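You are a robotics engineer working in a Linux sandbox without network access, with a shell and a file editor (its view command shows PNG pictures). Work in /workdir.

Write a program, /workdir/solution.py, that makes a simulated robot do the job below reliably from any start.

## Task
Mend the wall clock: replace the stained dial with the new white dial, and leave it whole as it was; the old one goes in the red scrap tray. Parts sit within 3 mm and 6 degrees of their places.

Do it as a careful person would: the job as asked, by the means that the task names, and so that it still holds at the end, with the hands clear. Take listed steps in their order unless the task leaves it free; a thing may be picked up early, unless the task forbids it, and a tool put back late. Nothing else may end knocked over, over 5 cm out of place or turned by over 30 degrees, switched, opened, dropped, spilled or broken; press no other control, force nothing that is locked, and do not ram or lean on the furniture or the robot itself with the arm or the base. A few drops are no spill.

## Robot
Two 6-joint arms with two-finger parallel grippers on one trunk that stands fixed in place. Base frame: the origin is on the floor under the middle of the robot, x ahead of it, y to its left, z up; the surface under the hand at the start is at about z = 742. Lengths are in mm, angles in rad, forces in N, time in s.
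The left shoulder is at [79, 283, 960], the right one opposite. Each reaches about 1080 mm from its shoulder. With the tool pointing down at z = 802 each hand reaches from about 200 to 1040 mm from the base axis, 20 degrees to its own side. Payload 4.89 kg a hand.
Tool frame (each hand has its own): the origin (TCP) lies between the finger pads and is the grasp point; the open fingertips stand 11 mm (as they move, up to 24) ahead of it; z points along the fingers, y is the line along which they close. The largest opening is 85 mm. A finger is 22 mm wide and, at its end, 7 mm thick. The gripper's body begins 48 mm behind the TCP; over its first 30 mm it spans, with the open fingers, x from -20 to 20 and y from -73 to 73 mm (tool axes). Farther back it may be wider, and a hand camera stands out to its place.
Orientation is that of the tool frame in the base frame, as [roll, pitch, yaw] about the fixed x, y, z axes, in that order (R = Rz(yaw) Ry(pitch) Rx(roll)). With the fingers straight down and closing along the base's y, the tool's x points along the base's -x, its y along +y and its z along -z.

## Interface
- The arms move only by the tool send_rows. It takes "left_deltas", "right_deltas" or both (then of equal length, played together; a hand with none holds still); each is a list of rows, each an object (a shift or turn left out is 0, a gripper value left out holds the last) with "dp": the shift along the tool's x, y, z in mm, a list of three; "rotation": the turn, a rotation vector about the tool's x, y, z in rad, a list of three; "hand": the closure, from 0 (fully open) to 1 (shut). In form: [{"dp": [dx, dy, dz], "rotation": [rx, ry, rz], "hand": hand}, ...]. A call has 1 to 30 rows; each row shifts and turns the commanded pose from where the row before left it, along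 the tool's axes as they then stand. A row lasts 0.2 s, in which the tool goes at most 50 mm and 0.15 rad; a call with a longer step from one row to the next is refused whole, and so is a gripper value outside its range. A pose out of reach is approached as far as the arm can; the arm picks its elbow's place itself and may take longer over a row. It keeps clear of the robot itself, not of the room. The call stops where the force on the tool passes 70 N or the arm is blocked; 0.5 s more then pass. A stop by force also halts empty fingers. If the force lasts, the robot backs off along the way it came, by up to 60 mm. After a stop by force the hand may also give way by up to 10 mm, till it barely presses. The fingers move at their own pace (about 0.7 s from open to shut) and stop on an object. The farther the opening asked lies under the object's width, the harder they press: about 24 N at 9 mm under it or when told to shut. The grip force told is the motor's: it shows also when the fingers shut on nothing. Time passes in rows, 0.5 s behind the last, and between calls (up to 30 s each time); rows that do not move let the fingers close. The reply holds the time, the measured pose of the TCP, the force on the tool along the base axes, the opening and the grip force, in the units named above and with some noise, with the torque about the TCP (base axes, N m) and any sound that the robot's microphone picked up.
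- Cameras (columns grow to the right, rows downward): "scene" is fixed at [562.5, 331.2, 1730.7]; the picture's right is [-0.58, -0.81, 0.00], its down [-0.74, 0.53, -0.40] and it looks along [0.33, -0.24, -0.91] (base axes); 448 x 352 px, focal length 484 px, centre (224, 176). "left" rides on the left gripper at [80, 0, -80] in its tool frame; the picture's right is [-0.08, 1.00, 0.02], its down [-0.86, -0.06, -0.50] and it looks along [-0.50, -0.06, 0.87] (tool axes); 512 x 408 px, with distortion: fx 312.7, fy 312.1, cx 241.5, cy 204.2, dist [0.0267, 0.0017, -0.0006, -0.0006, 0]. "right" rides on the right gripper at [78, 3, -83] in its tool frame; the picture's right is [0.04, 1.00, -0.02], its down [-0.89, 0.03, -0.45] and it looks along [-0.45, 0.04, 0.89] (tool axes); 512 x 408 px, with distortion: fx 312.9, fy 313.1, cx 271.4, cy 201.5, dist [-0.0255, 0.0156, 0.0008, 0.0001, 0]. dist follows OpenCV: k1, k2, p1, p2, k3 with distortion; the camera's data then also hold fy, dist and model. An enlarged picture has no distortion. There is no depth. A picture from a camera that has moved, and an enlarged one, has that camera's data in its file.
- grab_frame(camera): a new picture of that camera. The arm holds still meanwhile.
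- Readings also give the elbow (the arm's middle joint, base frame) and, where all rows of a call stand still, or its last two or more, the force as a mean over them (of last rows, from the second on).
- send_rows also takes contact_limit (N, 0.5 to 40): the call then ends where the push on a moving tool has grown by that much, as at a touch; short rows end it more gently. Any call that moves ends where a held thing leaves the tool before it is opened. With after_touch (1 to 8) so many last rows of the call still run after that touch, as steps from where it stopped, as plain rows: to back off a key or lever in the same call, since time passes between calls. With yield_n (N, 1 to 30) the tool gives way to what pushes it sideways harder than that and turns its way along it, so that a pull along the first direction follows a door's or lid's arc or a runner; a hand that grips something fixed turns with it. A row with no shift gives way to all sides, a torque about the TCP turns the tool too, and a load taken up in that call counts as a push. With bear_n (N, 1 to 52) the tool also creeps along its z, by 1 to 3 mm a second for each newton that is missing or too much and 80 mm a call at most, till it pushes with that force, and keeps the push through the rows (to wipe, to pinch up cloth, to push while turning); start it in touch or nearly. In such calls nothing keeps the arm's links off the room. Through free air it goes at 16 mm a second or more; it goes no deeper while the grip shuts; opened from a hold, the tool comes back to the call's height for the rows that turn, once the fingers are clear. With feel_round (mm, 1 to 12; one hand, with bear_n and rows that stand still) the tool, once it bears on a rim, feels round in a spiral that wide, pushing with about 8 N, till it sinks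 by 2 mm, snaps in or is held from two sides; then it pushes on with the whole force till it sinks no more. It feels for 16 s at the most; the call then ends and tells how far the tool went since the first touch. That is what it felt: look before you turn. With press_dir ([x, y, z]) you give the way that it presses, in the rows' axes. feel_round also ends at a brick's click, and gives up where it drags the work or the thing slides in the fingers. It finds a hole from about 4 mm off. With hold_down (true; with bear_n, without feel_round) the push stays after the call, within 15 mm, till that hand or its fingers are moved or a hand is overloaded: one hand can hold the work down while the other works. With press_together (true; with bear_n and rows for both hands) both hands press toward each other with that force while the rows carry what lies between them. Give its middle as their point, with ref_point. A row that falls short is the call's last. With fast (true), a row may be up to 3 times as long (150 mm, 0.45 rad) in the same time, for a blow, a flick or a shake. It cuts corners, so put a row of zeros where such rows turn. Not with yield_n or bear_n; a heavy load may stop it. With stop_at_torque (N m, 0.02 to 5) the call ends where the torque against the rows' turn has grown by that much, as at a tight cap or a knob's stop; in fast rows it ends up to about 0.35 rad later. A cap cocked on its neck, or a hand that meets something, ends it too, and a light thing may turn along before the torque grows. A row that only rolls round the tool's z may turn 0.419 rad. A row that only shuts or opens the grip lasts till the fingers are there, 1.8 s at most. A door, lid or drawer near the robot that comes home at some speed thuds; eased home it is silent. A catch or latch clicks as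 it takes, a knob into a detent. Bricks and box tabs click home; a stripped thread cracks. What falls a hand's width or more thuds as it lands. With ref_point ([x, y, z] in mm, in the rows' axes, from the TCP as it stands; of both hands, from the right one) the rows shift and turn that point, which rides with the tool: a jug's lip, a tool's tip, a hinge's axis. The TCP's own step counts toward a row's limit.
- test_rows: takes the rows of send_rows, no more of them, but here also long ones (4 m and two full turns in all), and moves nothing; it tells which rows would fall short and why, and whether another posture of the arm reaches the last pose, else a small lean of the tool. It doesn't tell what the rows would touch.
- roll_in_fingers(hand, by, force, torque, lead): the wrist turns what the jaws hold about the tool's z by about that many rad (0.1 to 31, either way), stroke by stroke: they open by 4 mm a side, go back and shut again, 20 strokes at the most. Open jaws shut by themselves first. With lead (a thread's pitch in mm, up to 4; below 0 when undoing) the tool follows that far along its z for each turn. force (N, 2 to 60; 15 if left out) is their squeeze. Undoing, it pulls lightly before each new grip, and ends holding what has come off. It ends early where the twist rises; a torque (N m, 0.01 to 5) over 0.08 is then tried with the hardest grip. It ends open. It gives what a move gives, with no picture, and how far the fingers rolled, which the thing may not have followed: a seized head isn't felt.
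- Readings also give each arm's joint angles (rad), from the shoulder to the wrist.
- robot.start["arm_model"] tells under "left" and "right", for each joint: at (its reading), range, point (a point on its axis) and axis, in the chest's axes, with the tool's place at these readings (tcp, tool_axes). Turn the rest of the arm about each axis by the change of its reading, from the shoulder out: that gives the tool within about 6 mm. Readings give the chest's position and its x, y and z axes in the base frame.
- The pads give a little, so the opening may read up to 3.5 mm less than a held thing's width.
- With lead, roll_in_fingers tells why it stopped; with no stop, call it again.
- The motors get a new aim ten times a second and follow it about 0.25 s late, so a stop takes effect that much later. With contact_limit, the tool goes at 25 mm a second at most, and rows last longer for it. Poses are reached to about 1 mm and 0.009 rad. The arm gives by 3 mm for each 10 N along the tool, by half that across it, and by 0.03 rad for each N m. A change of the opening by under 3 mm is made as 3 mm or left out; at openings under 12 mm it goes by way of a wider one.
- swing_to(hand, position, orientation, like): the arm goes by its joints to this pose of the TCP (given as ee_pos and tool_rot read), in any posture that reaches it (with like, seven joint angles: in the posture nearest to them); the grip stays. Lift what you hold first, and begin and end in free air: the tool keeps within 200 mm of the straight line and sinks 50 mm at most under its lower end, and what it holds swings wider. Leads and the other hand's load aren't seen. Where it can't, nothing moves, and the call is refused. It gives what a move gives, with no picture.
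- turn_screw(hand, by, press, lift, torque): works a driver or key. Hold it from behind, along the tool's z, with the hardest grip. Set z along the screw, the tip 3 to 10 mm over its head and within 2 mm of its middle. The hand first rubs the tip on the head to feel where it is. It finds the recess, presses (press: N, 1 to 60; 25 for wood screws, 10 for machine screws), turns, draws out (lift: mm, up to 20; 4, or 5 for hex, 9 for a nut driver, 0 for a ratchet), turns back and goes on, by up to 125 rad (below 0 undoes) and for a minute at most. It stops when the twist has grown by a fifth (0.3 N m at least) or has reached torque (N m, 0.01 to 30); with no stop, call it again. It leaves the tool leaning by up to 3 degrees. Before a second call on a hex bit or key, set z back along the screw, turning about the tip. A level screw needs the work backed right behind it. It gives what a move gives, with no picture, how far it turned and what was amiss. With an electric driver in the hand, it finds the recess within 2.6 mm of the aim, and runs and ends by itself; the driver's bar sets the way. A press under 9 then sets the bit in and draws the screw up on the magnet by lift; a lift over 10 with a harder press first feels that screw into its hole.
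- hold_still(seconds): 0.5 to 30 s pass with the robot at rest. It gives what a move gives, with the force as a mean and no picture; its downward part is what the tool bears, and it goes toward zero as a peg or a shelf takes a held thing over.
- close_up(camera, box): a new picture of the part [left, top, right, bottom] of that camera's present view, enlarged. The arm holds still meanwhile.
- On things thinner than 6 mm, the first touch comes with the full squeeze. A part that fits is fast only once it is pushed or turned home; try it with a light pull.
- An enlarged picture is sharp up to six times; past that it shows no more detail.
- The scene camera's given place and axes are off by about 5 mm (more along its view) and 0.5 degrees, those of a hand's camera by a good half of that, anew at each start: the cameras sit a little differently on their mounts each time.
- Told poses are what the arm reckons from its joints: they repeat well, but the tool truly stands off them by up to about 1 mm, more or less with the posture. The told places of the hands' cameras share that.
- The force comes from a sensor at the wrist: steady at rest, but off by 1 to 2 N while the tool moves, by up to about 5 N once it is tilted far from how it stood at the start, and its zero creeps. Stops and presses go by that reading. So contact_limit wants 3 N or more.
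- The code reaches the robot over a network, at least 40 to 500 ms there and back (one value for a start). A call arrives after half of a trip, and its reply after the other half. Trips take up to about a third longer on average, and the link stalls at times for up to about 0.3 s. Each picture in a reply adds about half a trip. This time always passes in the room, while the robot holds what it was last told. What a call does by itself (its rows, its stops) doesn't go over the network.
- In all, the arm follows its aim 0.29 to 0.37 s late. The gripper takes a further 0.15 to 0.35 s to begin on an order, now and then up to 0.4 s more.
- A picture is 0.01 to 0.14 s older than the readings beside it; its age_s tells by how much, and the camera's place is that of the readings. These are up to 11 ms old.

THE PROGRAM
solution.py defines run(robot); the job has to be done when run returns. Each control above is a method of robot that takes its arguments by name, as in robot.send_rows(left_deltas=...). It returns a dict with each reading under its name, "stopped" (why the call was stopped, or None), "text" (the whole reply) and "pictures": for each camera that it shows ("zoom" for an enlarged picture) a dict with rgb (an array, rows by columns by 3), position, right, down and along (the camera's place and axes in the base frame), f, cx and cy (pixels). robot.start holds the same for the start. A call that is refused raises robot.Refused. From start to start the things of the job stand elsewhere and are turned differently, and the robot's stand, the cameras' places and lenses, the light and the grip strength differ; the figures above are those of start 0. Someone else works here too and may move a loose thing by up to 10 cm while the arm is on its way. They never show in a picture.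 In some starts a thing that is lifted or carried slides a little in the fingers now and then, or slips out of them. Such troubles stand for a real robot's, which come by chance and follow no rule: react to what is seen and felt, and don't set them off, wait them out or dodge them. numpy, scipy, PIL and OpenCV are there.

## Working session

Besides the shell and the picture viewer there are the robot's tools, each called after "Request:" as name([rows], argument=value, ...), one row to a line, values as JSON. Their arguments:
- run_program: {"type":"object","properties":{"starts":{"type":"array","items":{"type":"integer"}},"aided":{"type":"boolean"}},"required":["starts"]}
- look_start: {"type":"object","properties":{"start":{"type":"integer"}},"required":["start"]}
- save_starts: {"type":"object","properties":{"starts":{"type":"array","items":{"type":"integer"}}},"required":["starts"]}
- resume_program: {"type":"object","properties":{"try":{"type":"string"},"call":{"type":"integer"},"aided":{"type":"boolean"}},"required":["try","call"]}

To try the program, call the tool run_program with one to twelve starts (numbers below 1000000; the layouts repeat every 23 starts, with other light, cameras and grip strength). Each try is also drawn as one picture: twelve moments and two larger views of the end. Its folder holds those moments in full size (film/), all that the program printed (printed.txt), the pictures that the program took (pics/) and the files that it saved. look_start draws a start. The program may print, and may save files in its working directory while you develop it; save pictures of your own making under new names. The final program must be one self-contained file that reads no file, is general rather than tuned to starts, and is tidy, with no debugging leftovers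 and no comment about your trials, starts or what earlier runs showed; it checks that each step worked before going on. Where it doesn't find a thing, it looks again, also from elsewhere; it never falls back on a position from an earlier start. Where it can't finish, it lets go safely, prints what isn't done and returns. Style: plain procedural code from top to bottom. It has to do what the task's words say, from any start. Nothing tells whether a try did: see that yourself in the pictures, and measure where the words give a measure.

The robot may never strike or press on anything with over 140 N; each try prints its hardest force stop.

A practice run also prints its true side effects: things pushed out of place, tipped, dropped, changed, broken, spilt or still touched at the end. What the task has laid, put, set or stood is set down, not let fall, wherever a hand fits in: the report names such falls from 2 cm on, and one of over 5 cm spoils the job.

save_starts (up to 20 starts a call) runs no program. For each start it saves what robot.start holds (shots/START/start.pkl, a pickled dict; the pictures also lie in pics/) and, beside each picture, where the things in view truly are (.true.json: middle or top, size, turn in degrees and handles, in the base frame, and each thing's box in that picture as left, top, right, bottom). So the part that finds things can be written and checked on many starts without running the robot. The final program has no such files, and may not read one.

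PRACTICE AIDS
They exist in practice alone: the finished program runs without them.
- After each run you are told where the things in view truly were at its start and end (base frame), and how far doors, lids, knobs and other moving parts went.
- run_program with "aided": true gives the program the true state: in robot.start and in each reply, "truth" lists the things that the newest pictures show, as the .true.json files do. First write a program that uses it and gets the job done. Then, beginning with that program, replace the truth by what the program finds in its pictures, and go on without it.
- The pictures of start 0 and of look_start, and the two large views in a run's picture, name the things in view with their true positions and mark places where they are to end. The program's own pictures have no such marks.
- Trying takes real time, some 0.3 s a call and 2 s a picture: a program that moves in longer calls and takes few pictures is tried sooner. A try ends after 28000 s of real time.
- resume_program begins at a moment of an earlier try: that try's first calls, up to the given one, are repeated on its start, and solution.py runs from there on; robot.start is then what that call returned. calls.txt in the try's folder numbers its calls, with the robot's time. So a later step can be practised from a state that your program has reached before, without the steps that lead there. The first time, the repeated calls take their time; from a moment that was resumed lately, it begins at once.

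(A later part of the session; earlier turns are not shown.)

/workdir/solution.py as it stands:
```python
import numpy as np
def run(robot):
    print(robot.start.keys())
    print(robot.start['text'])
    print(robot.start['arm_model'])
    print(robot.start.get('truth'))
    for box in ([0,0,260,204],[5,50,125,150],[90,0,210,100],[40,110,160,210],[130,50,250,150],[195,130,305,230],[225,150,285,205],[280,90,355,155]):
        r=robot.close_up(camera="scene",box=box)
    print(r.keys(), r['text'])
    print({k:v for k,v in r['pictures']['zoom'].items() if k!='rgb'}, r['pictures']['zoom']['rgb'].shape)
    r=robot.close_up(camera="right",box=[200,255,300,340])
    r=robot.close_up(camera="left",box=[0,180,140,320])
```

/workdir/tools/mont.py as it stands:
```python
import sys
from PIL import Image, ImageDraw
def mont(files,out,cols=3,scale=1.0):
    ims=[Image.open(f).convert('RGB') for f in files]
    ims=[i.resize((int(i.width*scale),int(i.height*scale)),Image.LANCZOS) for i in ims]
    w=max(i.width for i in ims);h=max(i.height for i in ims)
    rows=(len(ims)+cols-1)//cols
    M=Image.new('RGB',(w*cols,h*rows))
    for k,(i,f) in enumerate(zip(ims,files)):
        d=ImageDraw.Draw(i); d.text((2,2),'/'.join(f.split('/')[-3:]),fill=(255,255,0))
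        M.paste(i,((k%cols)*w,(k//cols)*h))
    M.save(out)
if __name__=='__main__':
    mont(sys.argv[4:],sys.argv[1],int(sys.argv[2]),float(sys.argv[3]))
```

View /workdir/tmp/a.png

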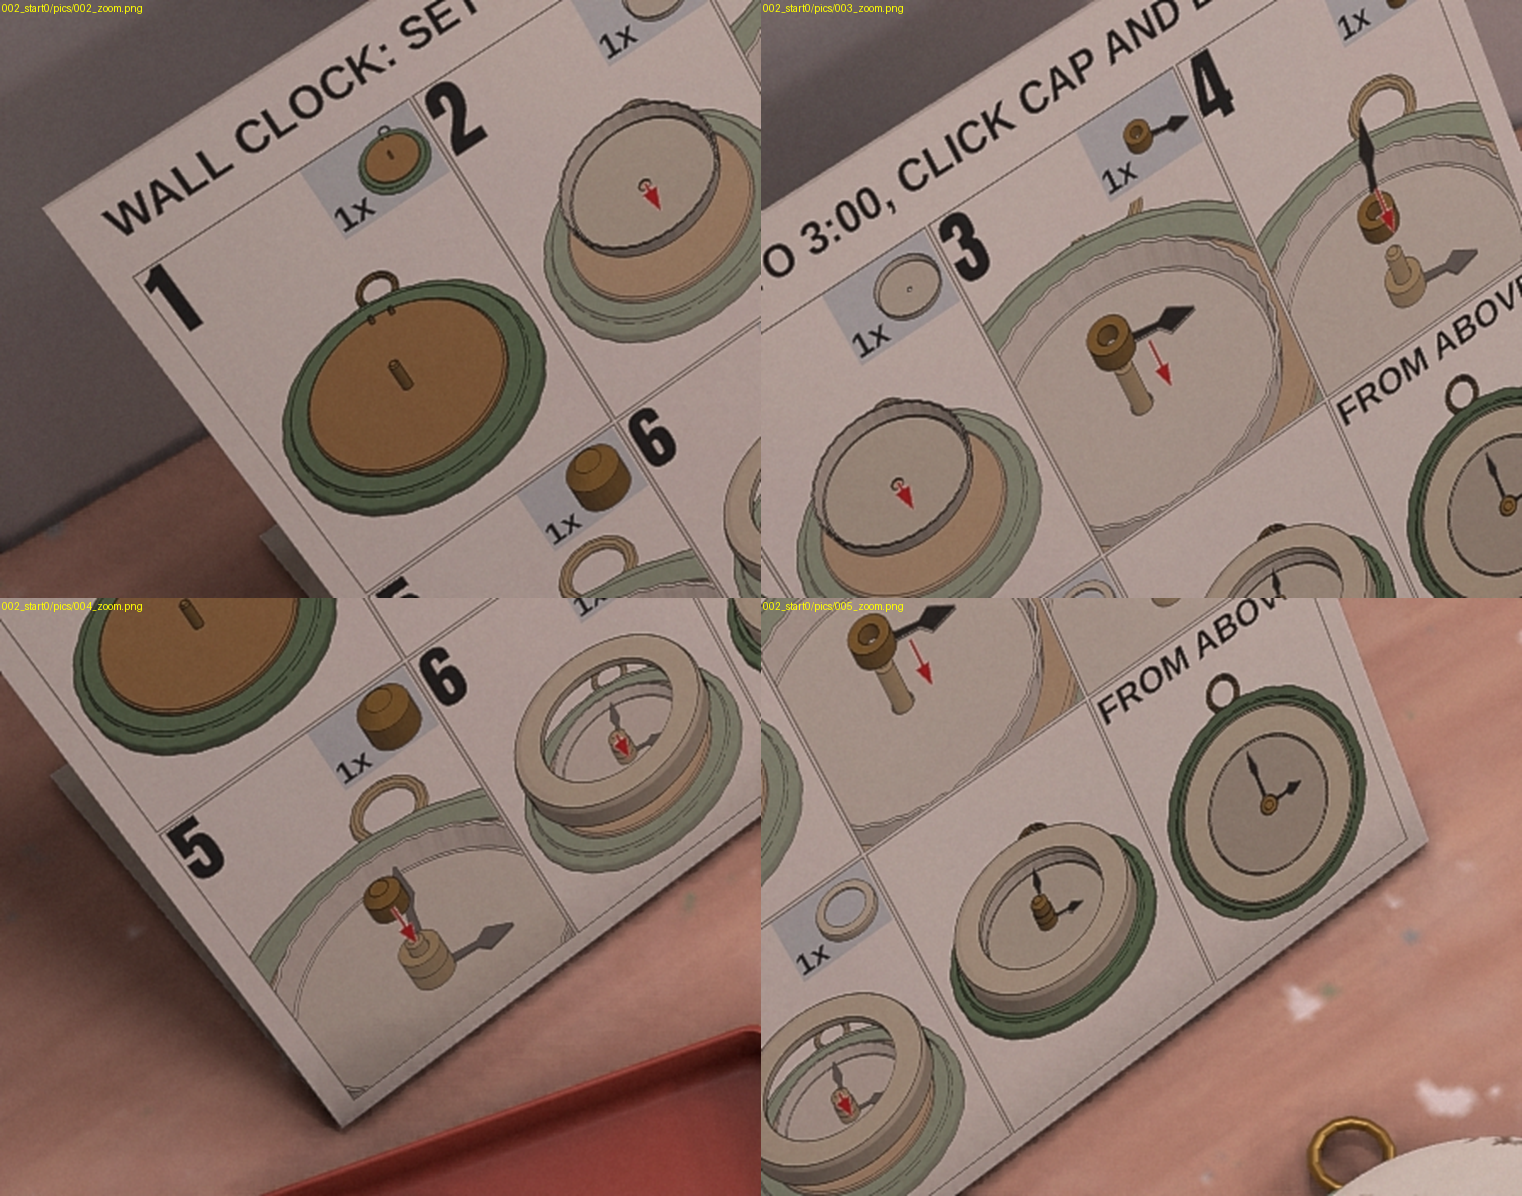

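View /workdir/tmp/b.png

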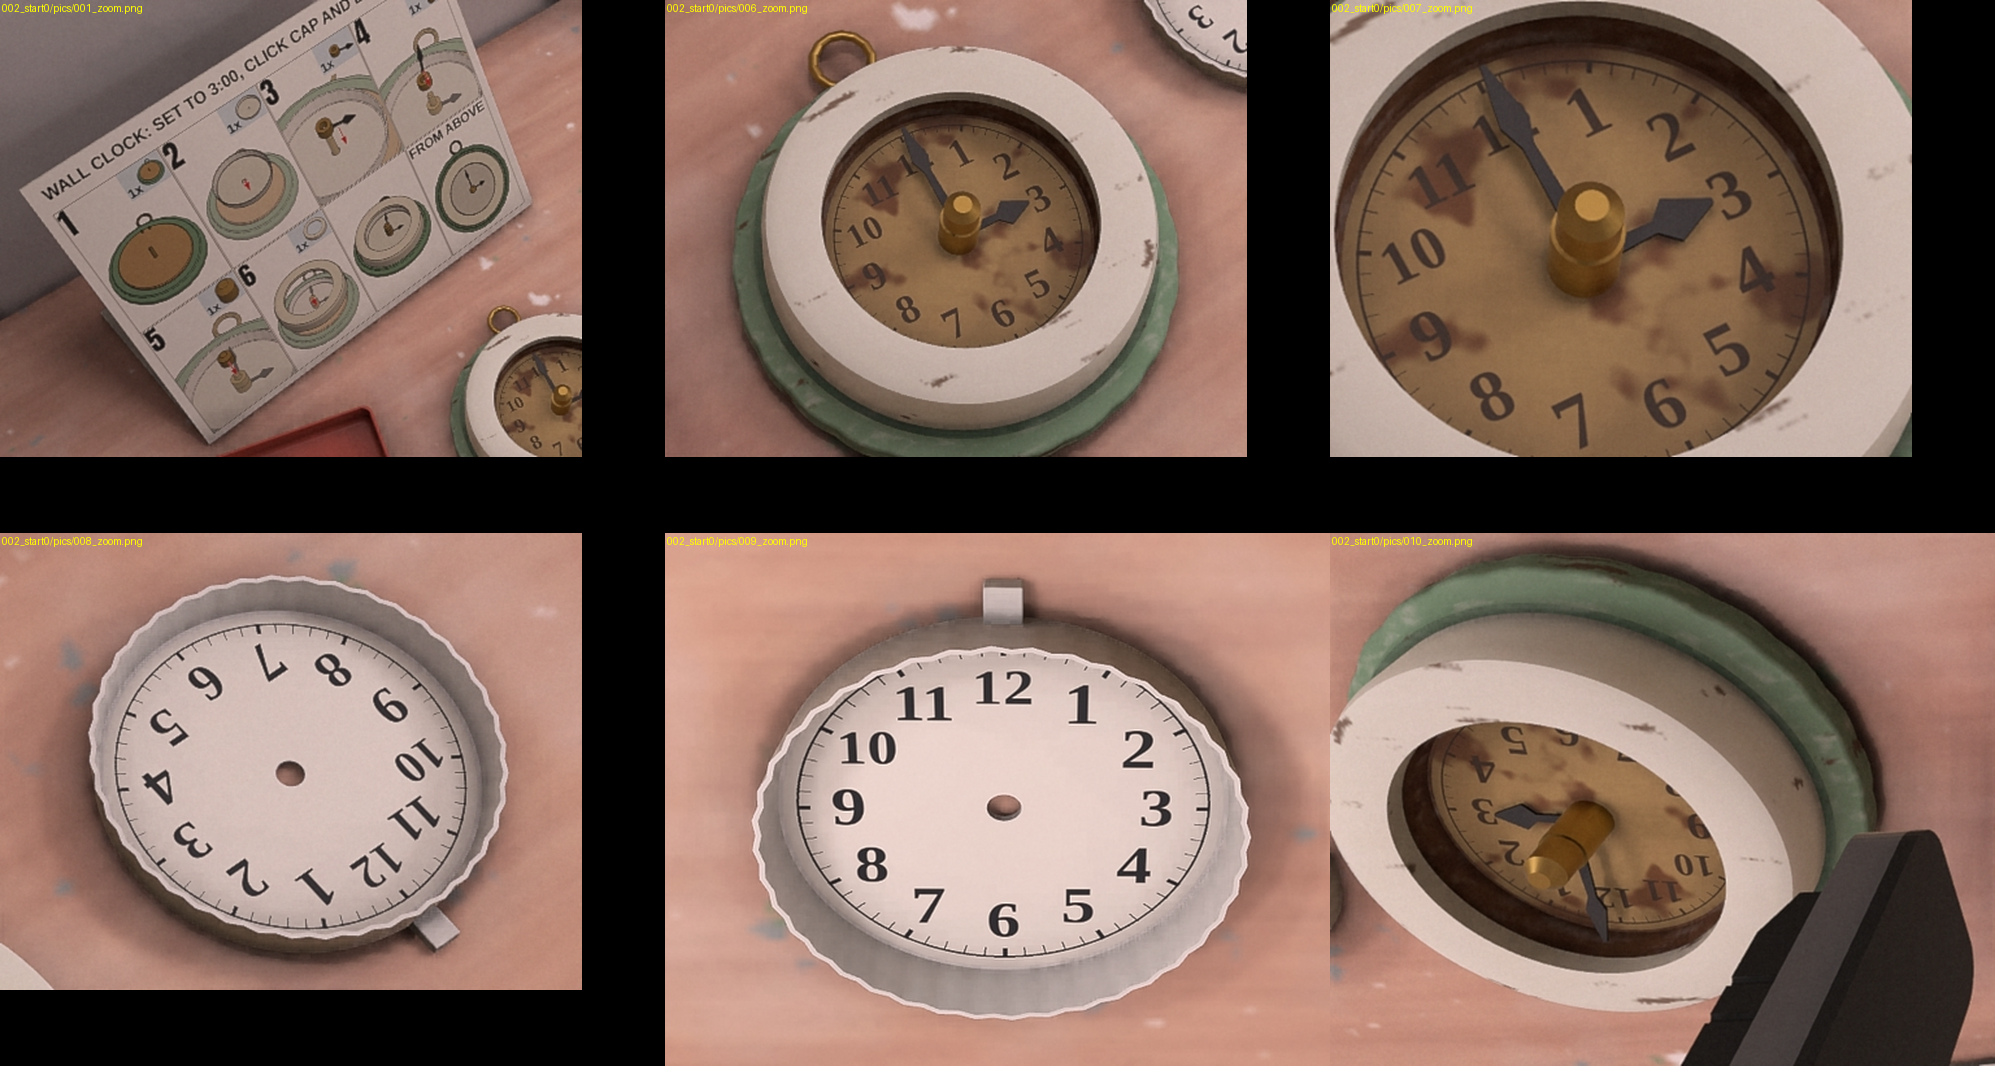

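View /workdir/tmp/c.png

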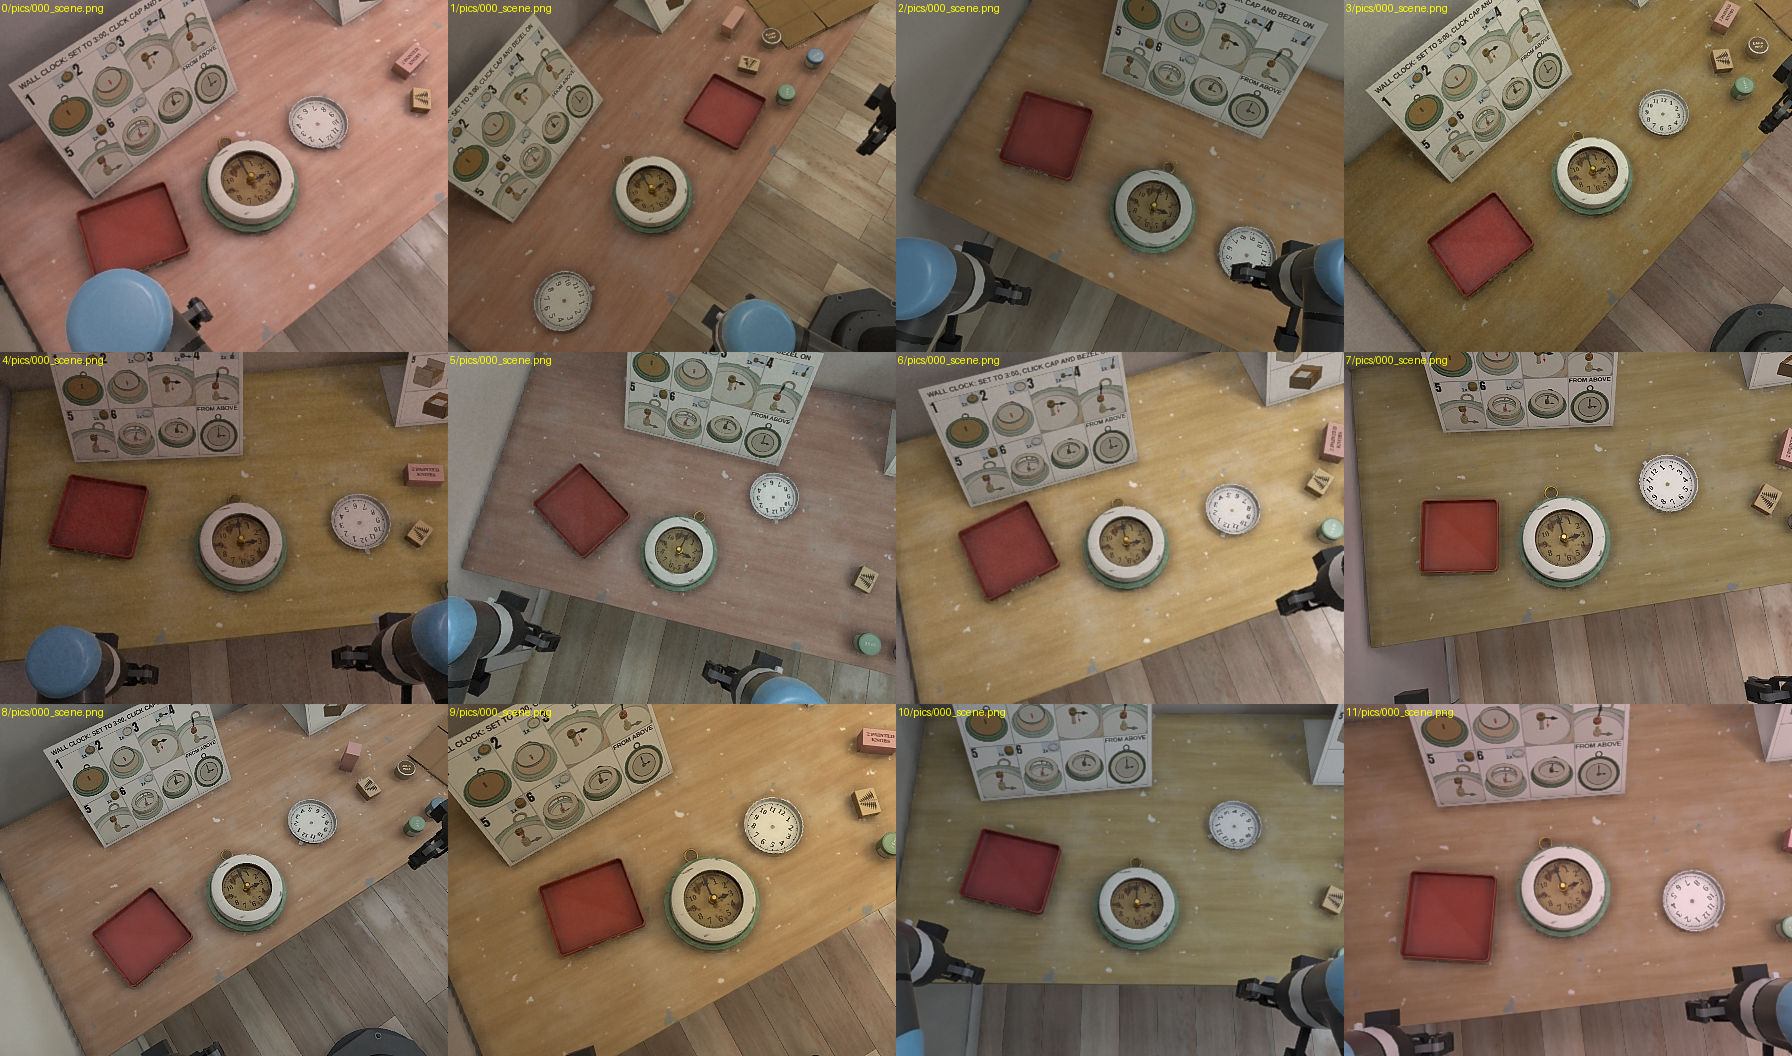

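```bash
cd /workdir; cat > tools/tr.py <<'E'
import json,glob,pickle,sys
for s in map(int,sys.argv[1:]):
    T={}
    for f in glob.glob(f'shots/{s}/pics/*.true.json'):
        for t in json.load(open(f))['things']: T[t['name']]=t
    st=pickle.load(open(f'shots/{s}/start.pkl','rb'))
    print('---',s,st['left_ee_pos'],st['right_ee_pos'],st['pictures']['scene']['position'],st['pictures']['scene']['f'], st['chest position'])
    print('; '.join(f"{n} {[int(v) for v in t.get('centre',t.get('top'))]} {[int(v) for v in t['size']]} {t['yaw']:.0f}" + (f" z{t['foot_top_z']}" if n=='clock case' else '') for n,t in T.items() if n not in ('scrap','hour hand','stained dial','minute hand','brass hand cap')))
E
python3 tools/tr.py {0..11}
```

```text
--- 0 [646.7, 365.5, 1076.1] [569.7, -172.9, 1081.2] [ 562.5  331.2 1730.7] 483.6 [-0.0, -0.1, 960.0]
clock case [869, 41, 775] [209, 240, 66] -99 z[742.0, 808.0]; white dial [885, -181, 750] [136, 146, 17] 91; cream bezel [854, 44, 786] [182, 182, 33] -99; red scrap tray [914, 304, 755] [198, 164, 26] -104; green paint sample [648, -467, 761] [45, 45, 38] -127
--- 1 [565.9, 352.5, 999.0] [540.8, -146.7, 1012.2] [ 640.9  421.9 1791.3] 415.0 [0.0, -0.1, 960.3]
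clock case [904, 160, 774] [208, 238, 65] -110 z[741.0, 806.0]; white dial [896, 497, 749] [135, 144, 17] 150; cream bezel [890, 165, 785] [181, 181, 33] -110; green paint sample [764, -296, 760] [51, 51, 39] -60; red scrap tray [875, -155, 753] [182, 174, 24] -85
--- 2 [585.2, 183.9, 1048.1] [689.3, -251.5, 1012.2] [ 599.6  -12.  1777.3] 452.5 [-0.0, 0.1, 960.0]
clock case [835, -49, 777] [194, 222, 61] -99 z[747.0, 808.0]; white dial [767, -277, 755] [126, 135, 16] 170; cream bezel [821, -47, 788] [169, 169, 31] -99; green paint sample [617, -455, 769] [48, 48, 44] -136; fern stamp [723, -507, 759] [63, 47, 25] -64
--- 3 [613.2, 521.3, 1058.3] [636.7, -132.4, 998.3] [ 641.   418.8 1748.7] 438.3 [-0.0, -0.1, 959.8]
clock case [862, 135, 761] [193, 221, 61] -116 z[730.0, 791.0]; white dial [844, -112, 738] [126, 135, 15] -142; cream bezel [849, 141, 771] [168, 168, 31] -116; green paint sample [744, -296, 752] [48, 48, 43] -30; fern stamp [834, -329, 742] [59, 44, 24] -38; blue paint sample [671, -426, 752] [48, 48, 43] -37; dark wax puck [795, -425, 744] [53, 53, 28] -130; red scrap tray [912, 438, 744] [193, 160, 27] -96
--- 4 [532.4, 334.7, 991.7] [556.7, -68.0, 1066.1] [ 487.6  152.4 1816.8] 483.6 [0.0, -0.0, 959.9]
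clock case [856, 131, 772] [213, 244, 67] -82 z[739.0, 806.0]; white dial [905, -155, 747] [139, 148, 17] 100; cream bezel [841, 129, 783] [185, 185, 34] -82
--- 5 [510.9, 352.9, 1028.9] [559.9, -24.5, 1048.1] [ 607.9  118.5 1750.5] 410.9 [-0.2, 0.2, 959.9]
clock case [782, 162, 766] [189, 216, 60] -100 z[736.0, 796.0]; white dial [986, -15, 744] [123, 132, 15] 113; cream bezel [769, 165, 776] [164, 164, 30] -100; red scrap tray [787, 432, 748] [196, 162, 24] -116; green paint sample [717, -319, 757] [51, 51, 41] -76
--- 6 [428.5, 361.5, 1046.2] [547.5, -120.1, 1040.9] [ 464.6  213.7 1790.1] 483.6 [-0.0, 0.1, 959.9]
clock case [817, 121, 763] [197, 226, 62] -94 z[732.0, 794.0]; white dial [831, -143, 739] [128, 137, 16] 54; cream bezel [803, 122, 773] [171, 171, 32] -94; green paint sample [725, -343, 752] [52, 52, 41] -35
--- 7 [553.8, 391.0, 1085.5] [545.2, -131.1, 1094.4] [ 687.   179.5 1802.6] 451.8 [-0.1, 0.0, 959.9]
clock case [863, 170, 774] [215, 246, 68] -82 z[740.0, 808.0]; white dial [960, -95, 749] [140, 150, 17] -52; cream bezel [847, 167, 785] [187, 187, 34] -82
--- 8 [526.5, 483.3, 1078.1] [610.1, -118.3, 1045.6] [ 557.4  387.8 1753. ] 393.7 [-0.1, 0.1, 959.9]
clock case [818, 169, 768] [212, 243, 67] -96 z[735.0, 802.0]; white dial [881, -100, 743] [138, 148, 17] 30; cream bezel [803, 170, 779] [185, 185, 34] -96; green paint sample [718, -333, 757] [46, 46, 43] -35; blue paint sample [730, -425, 757] [46, 46, 43] -56; fern stamp [884, -307, 748] [59, 44, 26] -1
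--- 9 [501.2, 500.2, 1017.4] [557.8, -52.9, 1076.4] [ 587.1  369.8 1753.6] 479.5 [-0.0, 0.2, 960.1]
clock case [752, 225, 779] [201, 230, 63] -86 z[747.0, 810.0]; white dial [862, 33, 755] [131, 140, 16] -141; cream bezel [737, 224, 789] [175, 175, 32] -86; green paint sample [735, -187, 766] [50, 50, 38] -47; red scrap tray [807, 468, 760] [188, 158, 26] -87; fern stamp [845, -180, 760] [61, 45, 25] -6
--- 10 [486.5, 522.9, 997.4] [560.4, 2.3, 1026.3] [ 468.2  226.7 1755.1] 453.2 [-0.1, 0.1, 960.0]
clock case [735, 257, 768] [190, 218, 60] -76 z[738.0, 798.0]; white dial [974, 75, 746] [124, 133, 15] 38; cream bezel [722, 254, 779] [166, 166, 30] -76; red scrap tray [737, 553, 751] [195, 168, 26] -89; green paint sample [719, -209, 759] [46, 46, 42] -127; fern stamp [845, -175, 751] [56, 41, 25] -14
--- 11 [550.5, 491.6, 1035.9] [559.9, 21.2, 1052.4] [ 613.6  243.6 1778.5] 483.6 [-0.1, 0.1, 960.0]
clock case [820, 248, 779] [199, 228, 63] -75 z[747.0, 810.0]; white dial [752, -31, 755] [130, 139, 16] 128; cream bezel [806, 245, 789] [173, 173, 32] -75; red scrap tray [775, 489, 760] [185, 184, 25] -99; green paint sample [678, -217, 769] [48, 48, 43] -69
```

```bash
cd /workdir; mkdir -p dev; cat > dev/lib0.py <<'E'
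import numpy as np, cv2, pickle
from scipy.spatial.transform import Rotation as Rot
np.set_printoptions(precision=2, suppress=True, linewidth=200)
S = {}
def note(r):
    S.update({k: v for k, v in r.items() if k != 'pictures'})
    return r
def pose(h):
    return np.array(S[h+'_ee_pos'], float), Rot.from_euler('xyz', S[h+'_tool_rot']).as_matrix()
def U(a): return np.array([np.cos(a), np.sin(a), 0.])
UP = np.array([0, 0, 1.])
def axes(yaw, lean=0.):
    x = U(yaw); z = -UP
    return np.column_stack([x*np.cos(lean)-z*np.sin(lean), np.cross(z, x), z*np.cos(lean)+x*np.sin(lean)])
def rows_to(p0, R0, p, R, step, turn=0.14):
    rv = Rot.from_matrix(R0.T@R).as_rotvec()
    n = max(1, int(np.ceil(max(np.linalg.norm(p-p0)/step, np.linalg.norm(rv)/turn))))
    rows = []
    for i in range(n):
        Ri = R0@Rot.from_rotvec(rv*i/n).as_matrix()
        rows.append({'dp': (Ri.T@(p-p0)/n).tolist(), 'rotation': (rv/n).tolist()})
    return rows
def show(h, tag=''):
    extra = [l for l in S['text'].split('\n') if not l.startswith(('left_', 'right_', 'chest', 'time'))]
    print(f"{tag} t={S['time']} {h} p={S[h+'_ee_pos']} r={S[h+'_tool_rot']} F={S[h+'_force']} T={S[h+'_torque']} gap={S[h+'_finger_gap']} g={S[h+'_grasp_force']} stop={S['stopped']}", extra)
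def move(robot, h, p, R=None, step=40, gap=None, tag='move', **kw):
    p0, R0 = pose(h)
    if R is None: R = R0
    rows = rows_to(p0, R0, np.array(p, float), R, step)
    if gap is not None: rows[0]['hand'] = float(np.clip(1-gap/85, 0, 1))
    for i in range(0, len(rows), 30):
        r = note(robot.send_rows(**{h+'_deltas': rows[i:i+30]}, **kw))
        if r['stopped']: break
    show(h, tag+f' ->{np.array(p)}')
    return r
def grip(robot, h, gap):
    r = note(robot.send_rows(**{h+'_deltas': [{'hand': float(np.clip(1-gap/85, 0, 1))}, {}, {}]}))
    show(h, f'grip {gap}')
    return r
def truth(r): return {t['name']: t for t in r['truth']}
def ptruth(r, names=None):
    for n, t in truth(r).items():
        if 'centre' in t and (names is None or any(k in n for k in names)): print('   T', n, t['centre'], t['size'], t['yaw'], t['tilt'], t['foot_top_z'])
E
cat > dev/e1.py <<'E'
def run(robot):
    note(robot.start); T = truth(robot.start)
    c = np.array(T['cream bezel']['centre']); D = T['cream bezel']['size'][0]; top = T['cream bezel']['foot_top_z'][1]
    c[2] = top
    h='left'
    r=move(robot, h, c+[-40,0,120], axes(np.pi))
    print(r['text'], r['pictures'].keys())
    robot.grab_frame(camera=h)
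    move(robot, 'right', [680,-130,800], axes(np.radians(45), np.radians(60)) @ Rot.from_rotvec([0,0,np.pi/2]).as_matrix())
    robot.grab_frame(camera='right')
    move(robot, h, c+[0,0,60], axes(np.pi))
    robot.grab_frame(camera=h)
    robot.close_up(camera=h, box=[180,100,340,228])
    g = c+[0, D*0.425, 0]
    move(robot, h, g+[0,0,60], axes(np.pi), gap=50)
    robot.grab_frame(camera=h)
    move(robot, h, g+[0,0,8], axes(np.pi), step=5, contact_limit=5)
    robot.grab_frame(camera=h)
    grip(robot, h, 0)
    robot.grab_frame(camera=h)
    robot.grab_frame(camera='right')
    for i in range(14):
        r=note(robot.send_rows(left_deltas=[{'dp':[0,0,-1.5]},{},{}])); show(h,'pull')
        if i%4==3: ptruth(robot.grab_frame(camera='right'),['bezel','case'])
    move(robot, h, pose(h)[0]+[0,0,20], step=4)
    ptruth(robot.grab_frame(camera='right'),['bezel','case'])
    robot.grab_frame(camera=h)
E
cat dev/lib0.py dev/e1.py > solution.py
```

```text
(no output)
```

Request:
run_program(starts=[0], aided=true)

```text
start 0: the program ran to its end; ended at 36 s after 34 calls; force stops 0; side effects: ck bezel is still touched; picture: runs/003_start0/film.png
truly, at the start (base frame, mm): clock case middle [869.0, 41.0, 775.0], turned -99.0 degrees; white dial middle [885.0, -181.0, 750.0], turned 91.0 degrees; hour hand middle [852.0, 30.0, 784.0], turned 171.0 degrees; minute hand middle [878.0, 40.0, 794.0], turned -99.0 degrees; brass hand cap middle [854.0, 44.0, 808.0], turned -99.0 degrees; cream bezel middle [854.0, 44.0, 786.0], turned -99.0 degrees; stained dial middle [859.0, 43.0, 784.0], turned -99.0 degrees; scrap top [914.0, 304.0, 746.0], turned -104.0 degrees; red scrap tray middle [914.0, 304.0, 755.0], turned -104.0 degrees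; green paint sample middle [648.0, -467.0, 761.0], turned -127.0 degrees
truly, at the end (base frame, mm): clock case middle [869.0, 42.0, 775.0], turned -99.0 degrees; white dial middle [885.0, -181.0, 750.0], turned 91.0 degrees; hour hand middle [852.0, 30.0, 784.0], turned 171.0 degrees; minute hand middle [877.0, 40.0, 794.0], turned -99.0 degrees; brass hand cap middle [854.0, 44.0, 808.0], turned -99.0 degrees; cream bezel middle [854.0, 45.0, 827.0], turned -99.0 degrees; stained dial middle [859.0, 43.0, 784.0], turned -99.0 degrees; red scrap tray middle [914.0, 304.0, 755.0], turned -104.0 degrees; leaflet middle [1146.0, 133.0, 874.0], turned -84.0 degrees; fern stamp middle [794.0, -415.0, 754.0], turned -44.0 degrees; pink knob pack middle [887.0, -472.0, 759.0], turned -80.0 degrees
]
pull t=23.4 left p=[854.4, 120.7, 820.0] r=[3.138, 0.0, 3.142] F=[0.3, -0.3, -1.4] T=[0.15, 0.03, -0.01] gap=26.4 g=23.8 stop=None ["left joints allow a turn about the tool's z of: [3.142, -2.793]"]
pull t=24.9 left p=[854.4, 120.7, 821.7] r=[3.138, 0.0, 3.142] F=[0.9, 0.3, -1.8] T=[0.06, 0.12, -0.03] gap=26.4 g=24.0 stop=None ["left joints allow a turn about the tool's z of: [3.142, -2.793]"]
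pull t=26.1 left p=[854.4, 120.8, 822.9] r=[3.138, 0.0, 3.142] F=[0.7, -0.1, -1.9] T=[0.1, 0.08, -0.03] gap=26.4 g=24.0 stop=None ["left joints allow a turn about the tool's z of: [3.142, -2.793]"]
   T clock case [869.0, 42.0, 775.0] [209.0, 240.0, 66.0] -99.0 0 [742.0, 808.0]
   T cream bezel [854.0, 44.0, 798.0] [182.0, 182.0, 33.0] -99.0 0 [781.0, 815.0]
pull t=27.6 left p=[854.3, 121.0, 824.4] r=[3.138, 0.0, 3.142] F=[0.7, 0.5, -1.5] T=[0.02, 0.1, -0.01] gap=26.4 g=23.7 stop=None ["left joints allow a turn about the tool's z of: [3.142, -2.793]"]
pull t=28.9 left p=[854.3, 121.0, 825.9] r=[3.138, 0.0, 3.142] F=[0.2, 0.2, -1.9] T=[0.05, 0.02, -0.01] gap=26.4 g=23.6 stop=None ["left joints allow a turn about the tool's z of: [3.142, -2.793]"]
pull t=30.2 left p=[854.2, 121.1, 827.6] r=[3.138, 0.0, 3.142] F=[0.0, 0.7, -1.0] T=[-0.02, -0.01, -0.01] gap=26.4 g=23.9 stop=None ["left joints allow a turn about the tool's z of: [3.142, -2.793]"]
pull t=31.5 left p=[854.3, 121.2, 829.2] r=[3.138, 0.0, 3.142] F=[-0.4, 0.3, -1.5] T=[0.05, -0.06, -0.01] gap=26.4 g=23.8 stop=None ["left joints allow a turn about the tool's z of: [3.142, -2.793]"]
   T clock case [869.0, 42.0, 775.0] [209.0, 240.0, 66.0] -99.0 0 [742.0, 808.0]
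   T cream bezel [854.0, 44.0, 804.0] [182.0, 182.0, 33.0] -99.0 0 [787.0, 821.0]
pull t=33.1 left p=[854.3, 121.2, 830.1] r=[3.138, 0.0, 3.142] F=[-0.1, -0.1, -1.6] T=[0.11, -0.02, -0.01] gap=26.4 g=24.2 stop=None ["left joints allow a turn about the tool's z of: [3.142, -2.793]"]
pull t=34.4 left p=[854.4, 121.1, 831.9] r=[3.138, 0.0, 3.142] F=[0.2, -0.3, -1.9] T=[0.13, 0.02, -0.02] gap=26.4 g=23.5 stop=None ["left joints allow a turn about the tool's z of: [3.142, -2.793]"]
move ->[854.4 121.1 851.9] t=36.1 left p=[854.2, 121.1, 852.7] r=[3.138, 0.0, 3.142] F=[0.5, 0.0, -1.7] T=[0.1, 0.08, -0.02] gap=26.4 g=23.7 stop=None ["left joints allow a turn about the tool's z of: [3.142, -2.793]"]
   T clock case [869.0, 42.0, 775.0] [209.0, 240.0, 66.0] -99.0 0 [742.0, 808.0]
   T cream bezel [854.0, 45.0, 828.0] [182.0, 182.0, 33.0] -99.0 0 [811.0, 844.0]
```

```bash
cd /workdir; head -42 runs/003_start0/printed.txt | cut -c1-260; ls runs/003_start0/pics/*.png | wc -l; python3 tools/mont.py tmp/a.png 4 1 $(ls runs/003_start0/pics/*.png | tail -n +4 | head -8)
```

```text
move ->[814.  44. 923.] t=2.7 left p=[813.8, 43.2, 922.7] r=[3.14, -0.002, -3.141] F=[0.3, 0.0, -0.6] T=[-0.02, 0.04, 0.03] gap=85.2 g=0.0 stop=None ["left joints allow a turn about the tool's z of: [3.316, -2.618]"]
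time: 2.7
left_ee_pos: [813.8, 43.2, 922.7]
left_tool_rot: [3.14, -0.002, -3.141]
left_force: [0.3, 0.0, -0.6]
left_torque: [-0.02, 0.04, 0.03]
left_finger_gap: 85.2
left_grasp_force: 0.0
left_joint angles: [0.304, 0.941, 0.0, 0.747, 1.686, 1.573, 0.304]
left_elbow: [384.9, 310.1, 1211.0]
right_ee_pos: [569.6, -173.0, 1081.2]
right_tool_rot: [-3.142, -0.001, 3.14]
right_force: [-0.4, -0.1, 0.4]
right_torque: [0.01, -0.07, 0.0]
right_finger_gap: 85.2
right_grasp_force: 0.1
right_joint angles: [0.213, 0.148, 0.0, 1.569, 1.716, 1.571, 0.213]
right_elbow: [119.9, -400.1, 1380.1]
left joints allow a turn about the tool's z of: [3.316, -2.618]
chest position: [-0.0, -0.2, 960.0]
chest axes: [[1.0, -0.0002, 0.0], [0.0002, 1.0, 0.0001], [0.0, -0.0001, 1.0]] dict_keys([])
move ->[ 680 -130  800] t=7.1 right p=[680.1, -129.8, 800.4] r=[-2.091, -0.003, -0.783] F=[0.6, 2.3, -0.3] T=[-0.12, -0.02, -0.11] gap=85.2 g=0.1 stop=None ["right joints allow a turn about the tool's z of: [5.061, -1.047]"]
move ->[854.  44. 863.] t=8.3 left p=[853.9, 43.9, 863.0] r=[3.141, -0.002, -3.141] F=[0.4, 0.3, 0.4] T=[-0.05, 0.05, 0.0] gap=85.2 g=0.1 stop=None ["left joints allow a turn about the tool's z of: [3.316, -2.618]"]
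move ->[854.   121.35 863.  ] t=10.2 left p=[854.3, 121.0, 862.9] r=[3.141, 0.0, -3.141] F=[0.0, -0.5, -0.7] T=[0.07, 0.0, -0.01] gap=50.3 g=0.1 stop=None ["left joints allow a turn about the tool's z of: [3.142, -2.793]"]
move ->[854.   121.35 811.  ] t=13.2 left p=[854.3, 121.3, 810.6] r=[3.141, -0.002, -3.141] F=[0.2, 0.1, -0.5] T=[-0.01, 0.01, 0.01] gap=50.3 g=0.1 stop=None ["left joints allow a turn about the tool's z of: [3.142, -2.793]"]
grip 0 t=15.3 left p=[854.3, 120.8, 810.9] r=[3.141, 0.0, -3.141] F=[1.2, -2.7, -0.3] T=[0.08, -0.11, -0.02] gap=26.4 g=24.3 stop=None ["left joints allow a turn about the tool's z of: [3.142, -2.793]"]
pull t=16.8 left p=[854.3, 120.8, 811.0] r=[3.141, 0.0, -3.141] F=[-0.1, -0.8, -4.3] T=[-0.07, 0.32, 0.06] gap=26.4 g=24.0 stop=None ["left joints allow a turn about the tool's z of: [3.142, -2.793]"]
pull t=18.1 left p=[854.5, 120.6, 813.9] r=[3.138, 0.0, 3.142] F=[0.2, -0.1, -1.8] T=[0.12, 0.01, 0.01] gap=26.4 g=23.6 stop=None ["left joints allow a turn about the tool's z of: [3.142, -2.793]", 'heard: pop']
pull t=19.4 left p=[854.4, 120.7, 815.4] r=[3.138, 0.0, 3.142] F=[0.7, -0.2, -1.4] T=[0.12, 0.09, 0.0] gap=26.4 g=24.3 stop=None ["left joints allow a turn about the tool's z of: [3.142, -2.793]"]
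pull t=20.7 left p=[854.3, 120.5, 816.8] r=[3.138, 0.0, 3.142] F=[0.3, -0.3, -1.3] T=[0.14, 0.03, -0.01] gap=26.4 g=23.8 stop=None ["left joints allow a turn about the tool's z of: [3.142, -2.793]"]
   T clock case [869.0, 42.0, 775.0] [209.0, 240.0, 66.0] -99.0 0 [742.0, 808.0]
   T cream bezel [854.0, 44.0, 792.0] [182.0, 182.0, 33.0] -99.0 0 [775.0, 809.0]
pull t=22.1 left p=[854.5, 120.7, 818.5] r=[3.138, 0.0, 3.142] F=[0.8, -0.2, -1.3] T=[0.13, 0.12, -0.01] gap=26.4 g=23.9 stop=None ["left joints allow a turn about the tool's z of: [3.142, -2.793]"]
pull t=23.4 left p=[854.4, 120.7, 820.0] r=[3.138, 0.0, 3.142] F=[0.3, -0.3, -1.4] T=[0.15, 0.03, -0.01] gap=26.4 g=23.8 stop=None ["left joints allow a turn about the tool's z of: [3.142, -2.793]"]
pull t=24.9 left p=[854.4, 120.7, 821.7] r=[3.138, 0.0, 3.142] F=[0.9, 0.3, -1.8] T=[0.06, 0.12, -0.03] gap=26.4 g=24.0 stop=None ["left joints allow a turn about the tool's z of: [3.142, -2.793]"]
pull t=26.1 left p=[854.4, 120.8, 822.9] r=[3.138, 0.0, 3.142] F=[0.7, -0.1, -1.9] T=[0.1, 0.08, -0.03] gap=26.4 g=24.0 stop=None ["left joints allow a turn about the tool's z of: [3.142, -2.793]"]
   T clock case [869.0, 42.0, 775.0] [209.0, 240.0, 66.0] -99.0 0 [742.0, 808.0]
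   T cream bezel [854.0, 44.0, 798.0] [182.0, 182.0, 33.0] -99.0 0 [781.0, 815.0]
pull t=27.6 left p=[854.3, 121.0, 824.4] r=[3.138, 0.0, 3.142] F=[0.7, 0.5, -1.5] T=[0.02, 0.1, -0.01] gap=26.4 g=23.7 stop=None ["left joints allow a turn about the tool's z of: [3.142, -2.793]"]
pull t=28.9 left p=[854.3, 121.0, 825.9] r=[3.138, 0.0, 3.142] F=[0.2, 0.2, -1.9] T=[0.05, 0.02, -0.01] gap=26.4 g=23.6 stop=None ["left joints allow a turn about the tool's z of: [3.142, -2.793]"]
pull t=30.2 left p=[854.2, 121.1, 827.6] r=[3.138, 0.0, 3.142] F=[0.0, 0.7, -1.0] T=[-0.02, -0.01, -0.01] gap=26.4 g=23.9 stop=None ["left joints allow a turn about the tool's z of: [3.142, -2.793]"]
pull t=31.5 left p=[854.3, 121.2, 829.2] r=[3.138, 0.0, 3.142] F=[-0.4, 0.3, -1.5] T=[0.05, -0.06, -0.01] gap=26.4 g=23.8 stop=None ["left joints allow a turn about the tool's z of: [3.142, -2.793]"]
16
```

View /workdir/tmp/a.png

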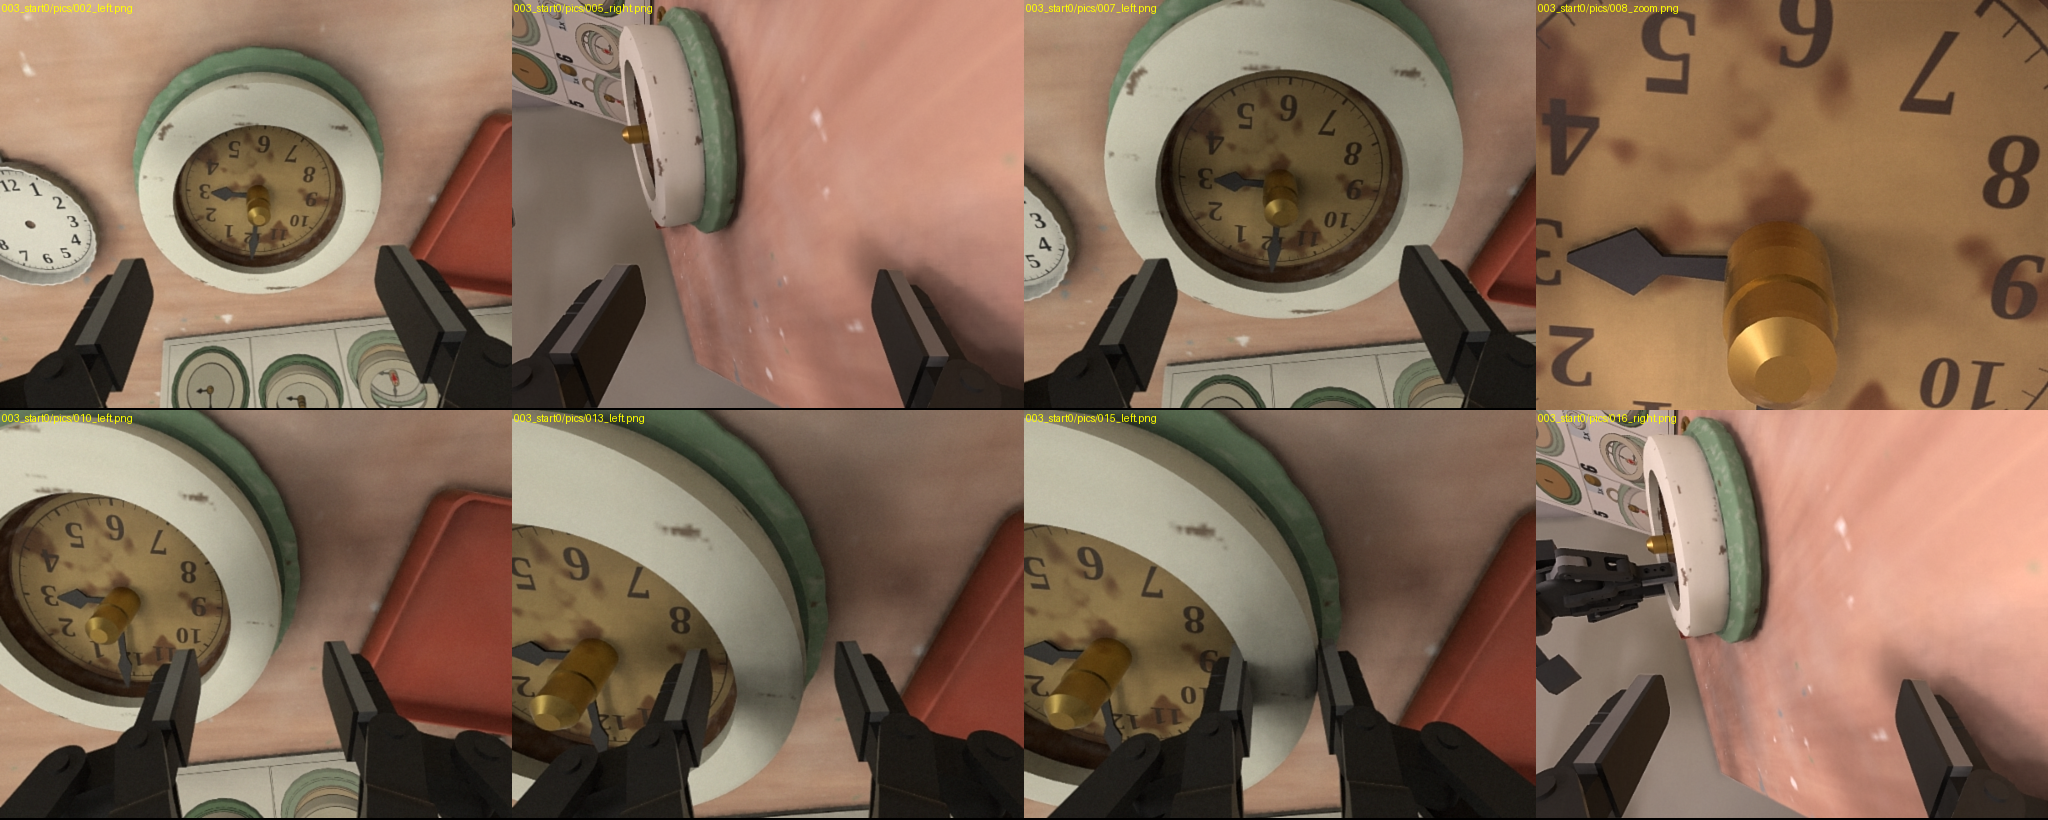

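```bash
cd /workdir; cat > dev/cam0.py <<'E'
import numpy as np, cv2
def project(pic, P):
    d = np.asarray(P, float) - pic['position']
    z = np.maximum(d@pic['along'], 1e-3)
    x, y = d@pic['right']/z, d@pic['down']/z
    if pic.get('dist') is not None:
        k1, k2, p1, p2, k3 = pic['dist']; r2 = np.minimum(x*x+y*y, 2.0)
        k = 1+k1*r2+k2*r2**2+k3*r2**3
        x, y = x*k+2*p1*x*y+p2*(r2+2*x*x), y*k+p1*(r2+2*y*y)+2*p2*x*y
    return np.stack([pic['cx']+pic['f']*x, pic['cy']+pic.get('fy', pic['f'])*y], -1)
def sample(pic, P):
    uv = (project(pic, P)-0.5).astype(np.float32)
    return cv2.remap(pic['rgb'], uv[..., 0], uv[..., 1], cv2.INTER_LINEAR)
def loadpic(f):
    import json
    j = json.load(open(f[:-4]+'.json'))
    j = {k: (np.array(v) if isinstance(v, list) else v) for k, v in j.items()}
    j['rgb'] = cv2.imread(f)[..., ::-1].copy()
    return j
E
cat > tools/rect.py <<'E'
import sys,pickle,json,glob; sys.path.insert(0,'dev')
from cam0 import *
tiles=[]
for s in range(12):
    st=pickle.load(open(f'shots/{s}/start.pkl','rb'))
    T={t['name']:t for t in json.load(open(f'shots/{s}/pics/000_scene.true.json'))['things']}
    z=T['clock case']['foot_top_z'][0]
    X,Y=np.meshgrid(np.arange(1300,400,-3.),np.arange(900,-600,-3.),indexing='ij')
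    P=np.stack([X,Y,X*0+z],-1)
    im=sample(st['pictures']['scene'],P)
    for c in('left','right'):
        o=sample(st['pictures'][c],P); m=im.sum(2)==0; im[m]=o[m]
    for y in(420,-420): cv2.circle(im,(int((900-y)/3),int((1300-60)/3)),int(920/3),(255,255,0),1)
    for x in range(500,1300,100): cv2.putText(im,str(x),(0,(1300-x)//3),0,0.3,(0,255,0))
    tiles.append(im)
M=np.vstack([np.hstack(tiles[i:i+4]) for i in range(0,12,4)])
cv2.imwrite('tmp/a.png',M[...,::-1])
E
python3 tools/rect.py
```

```text
(no output)
```

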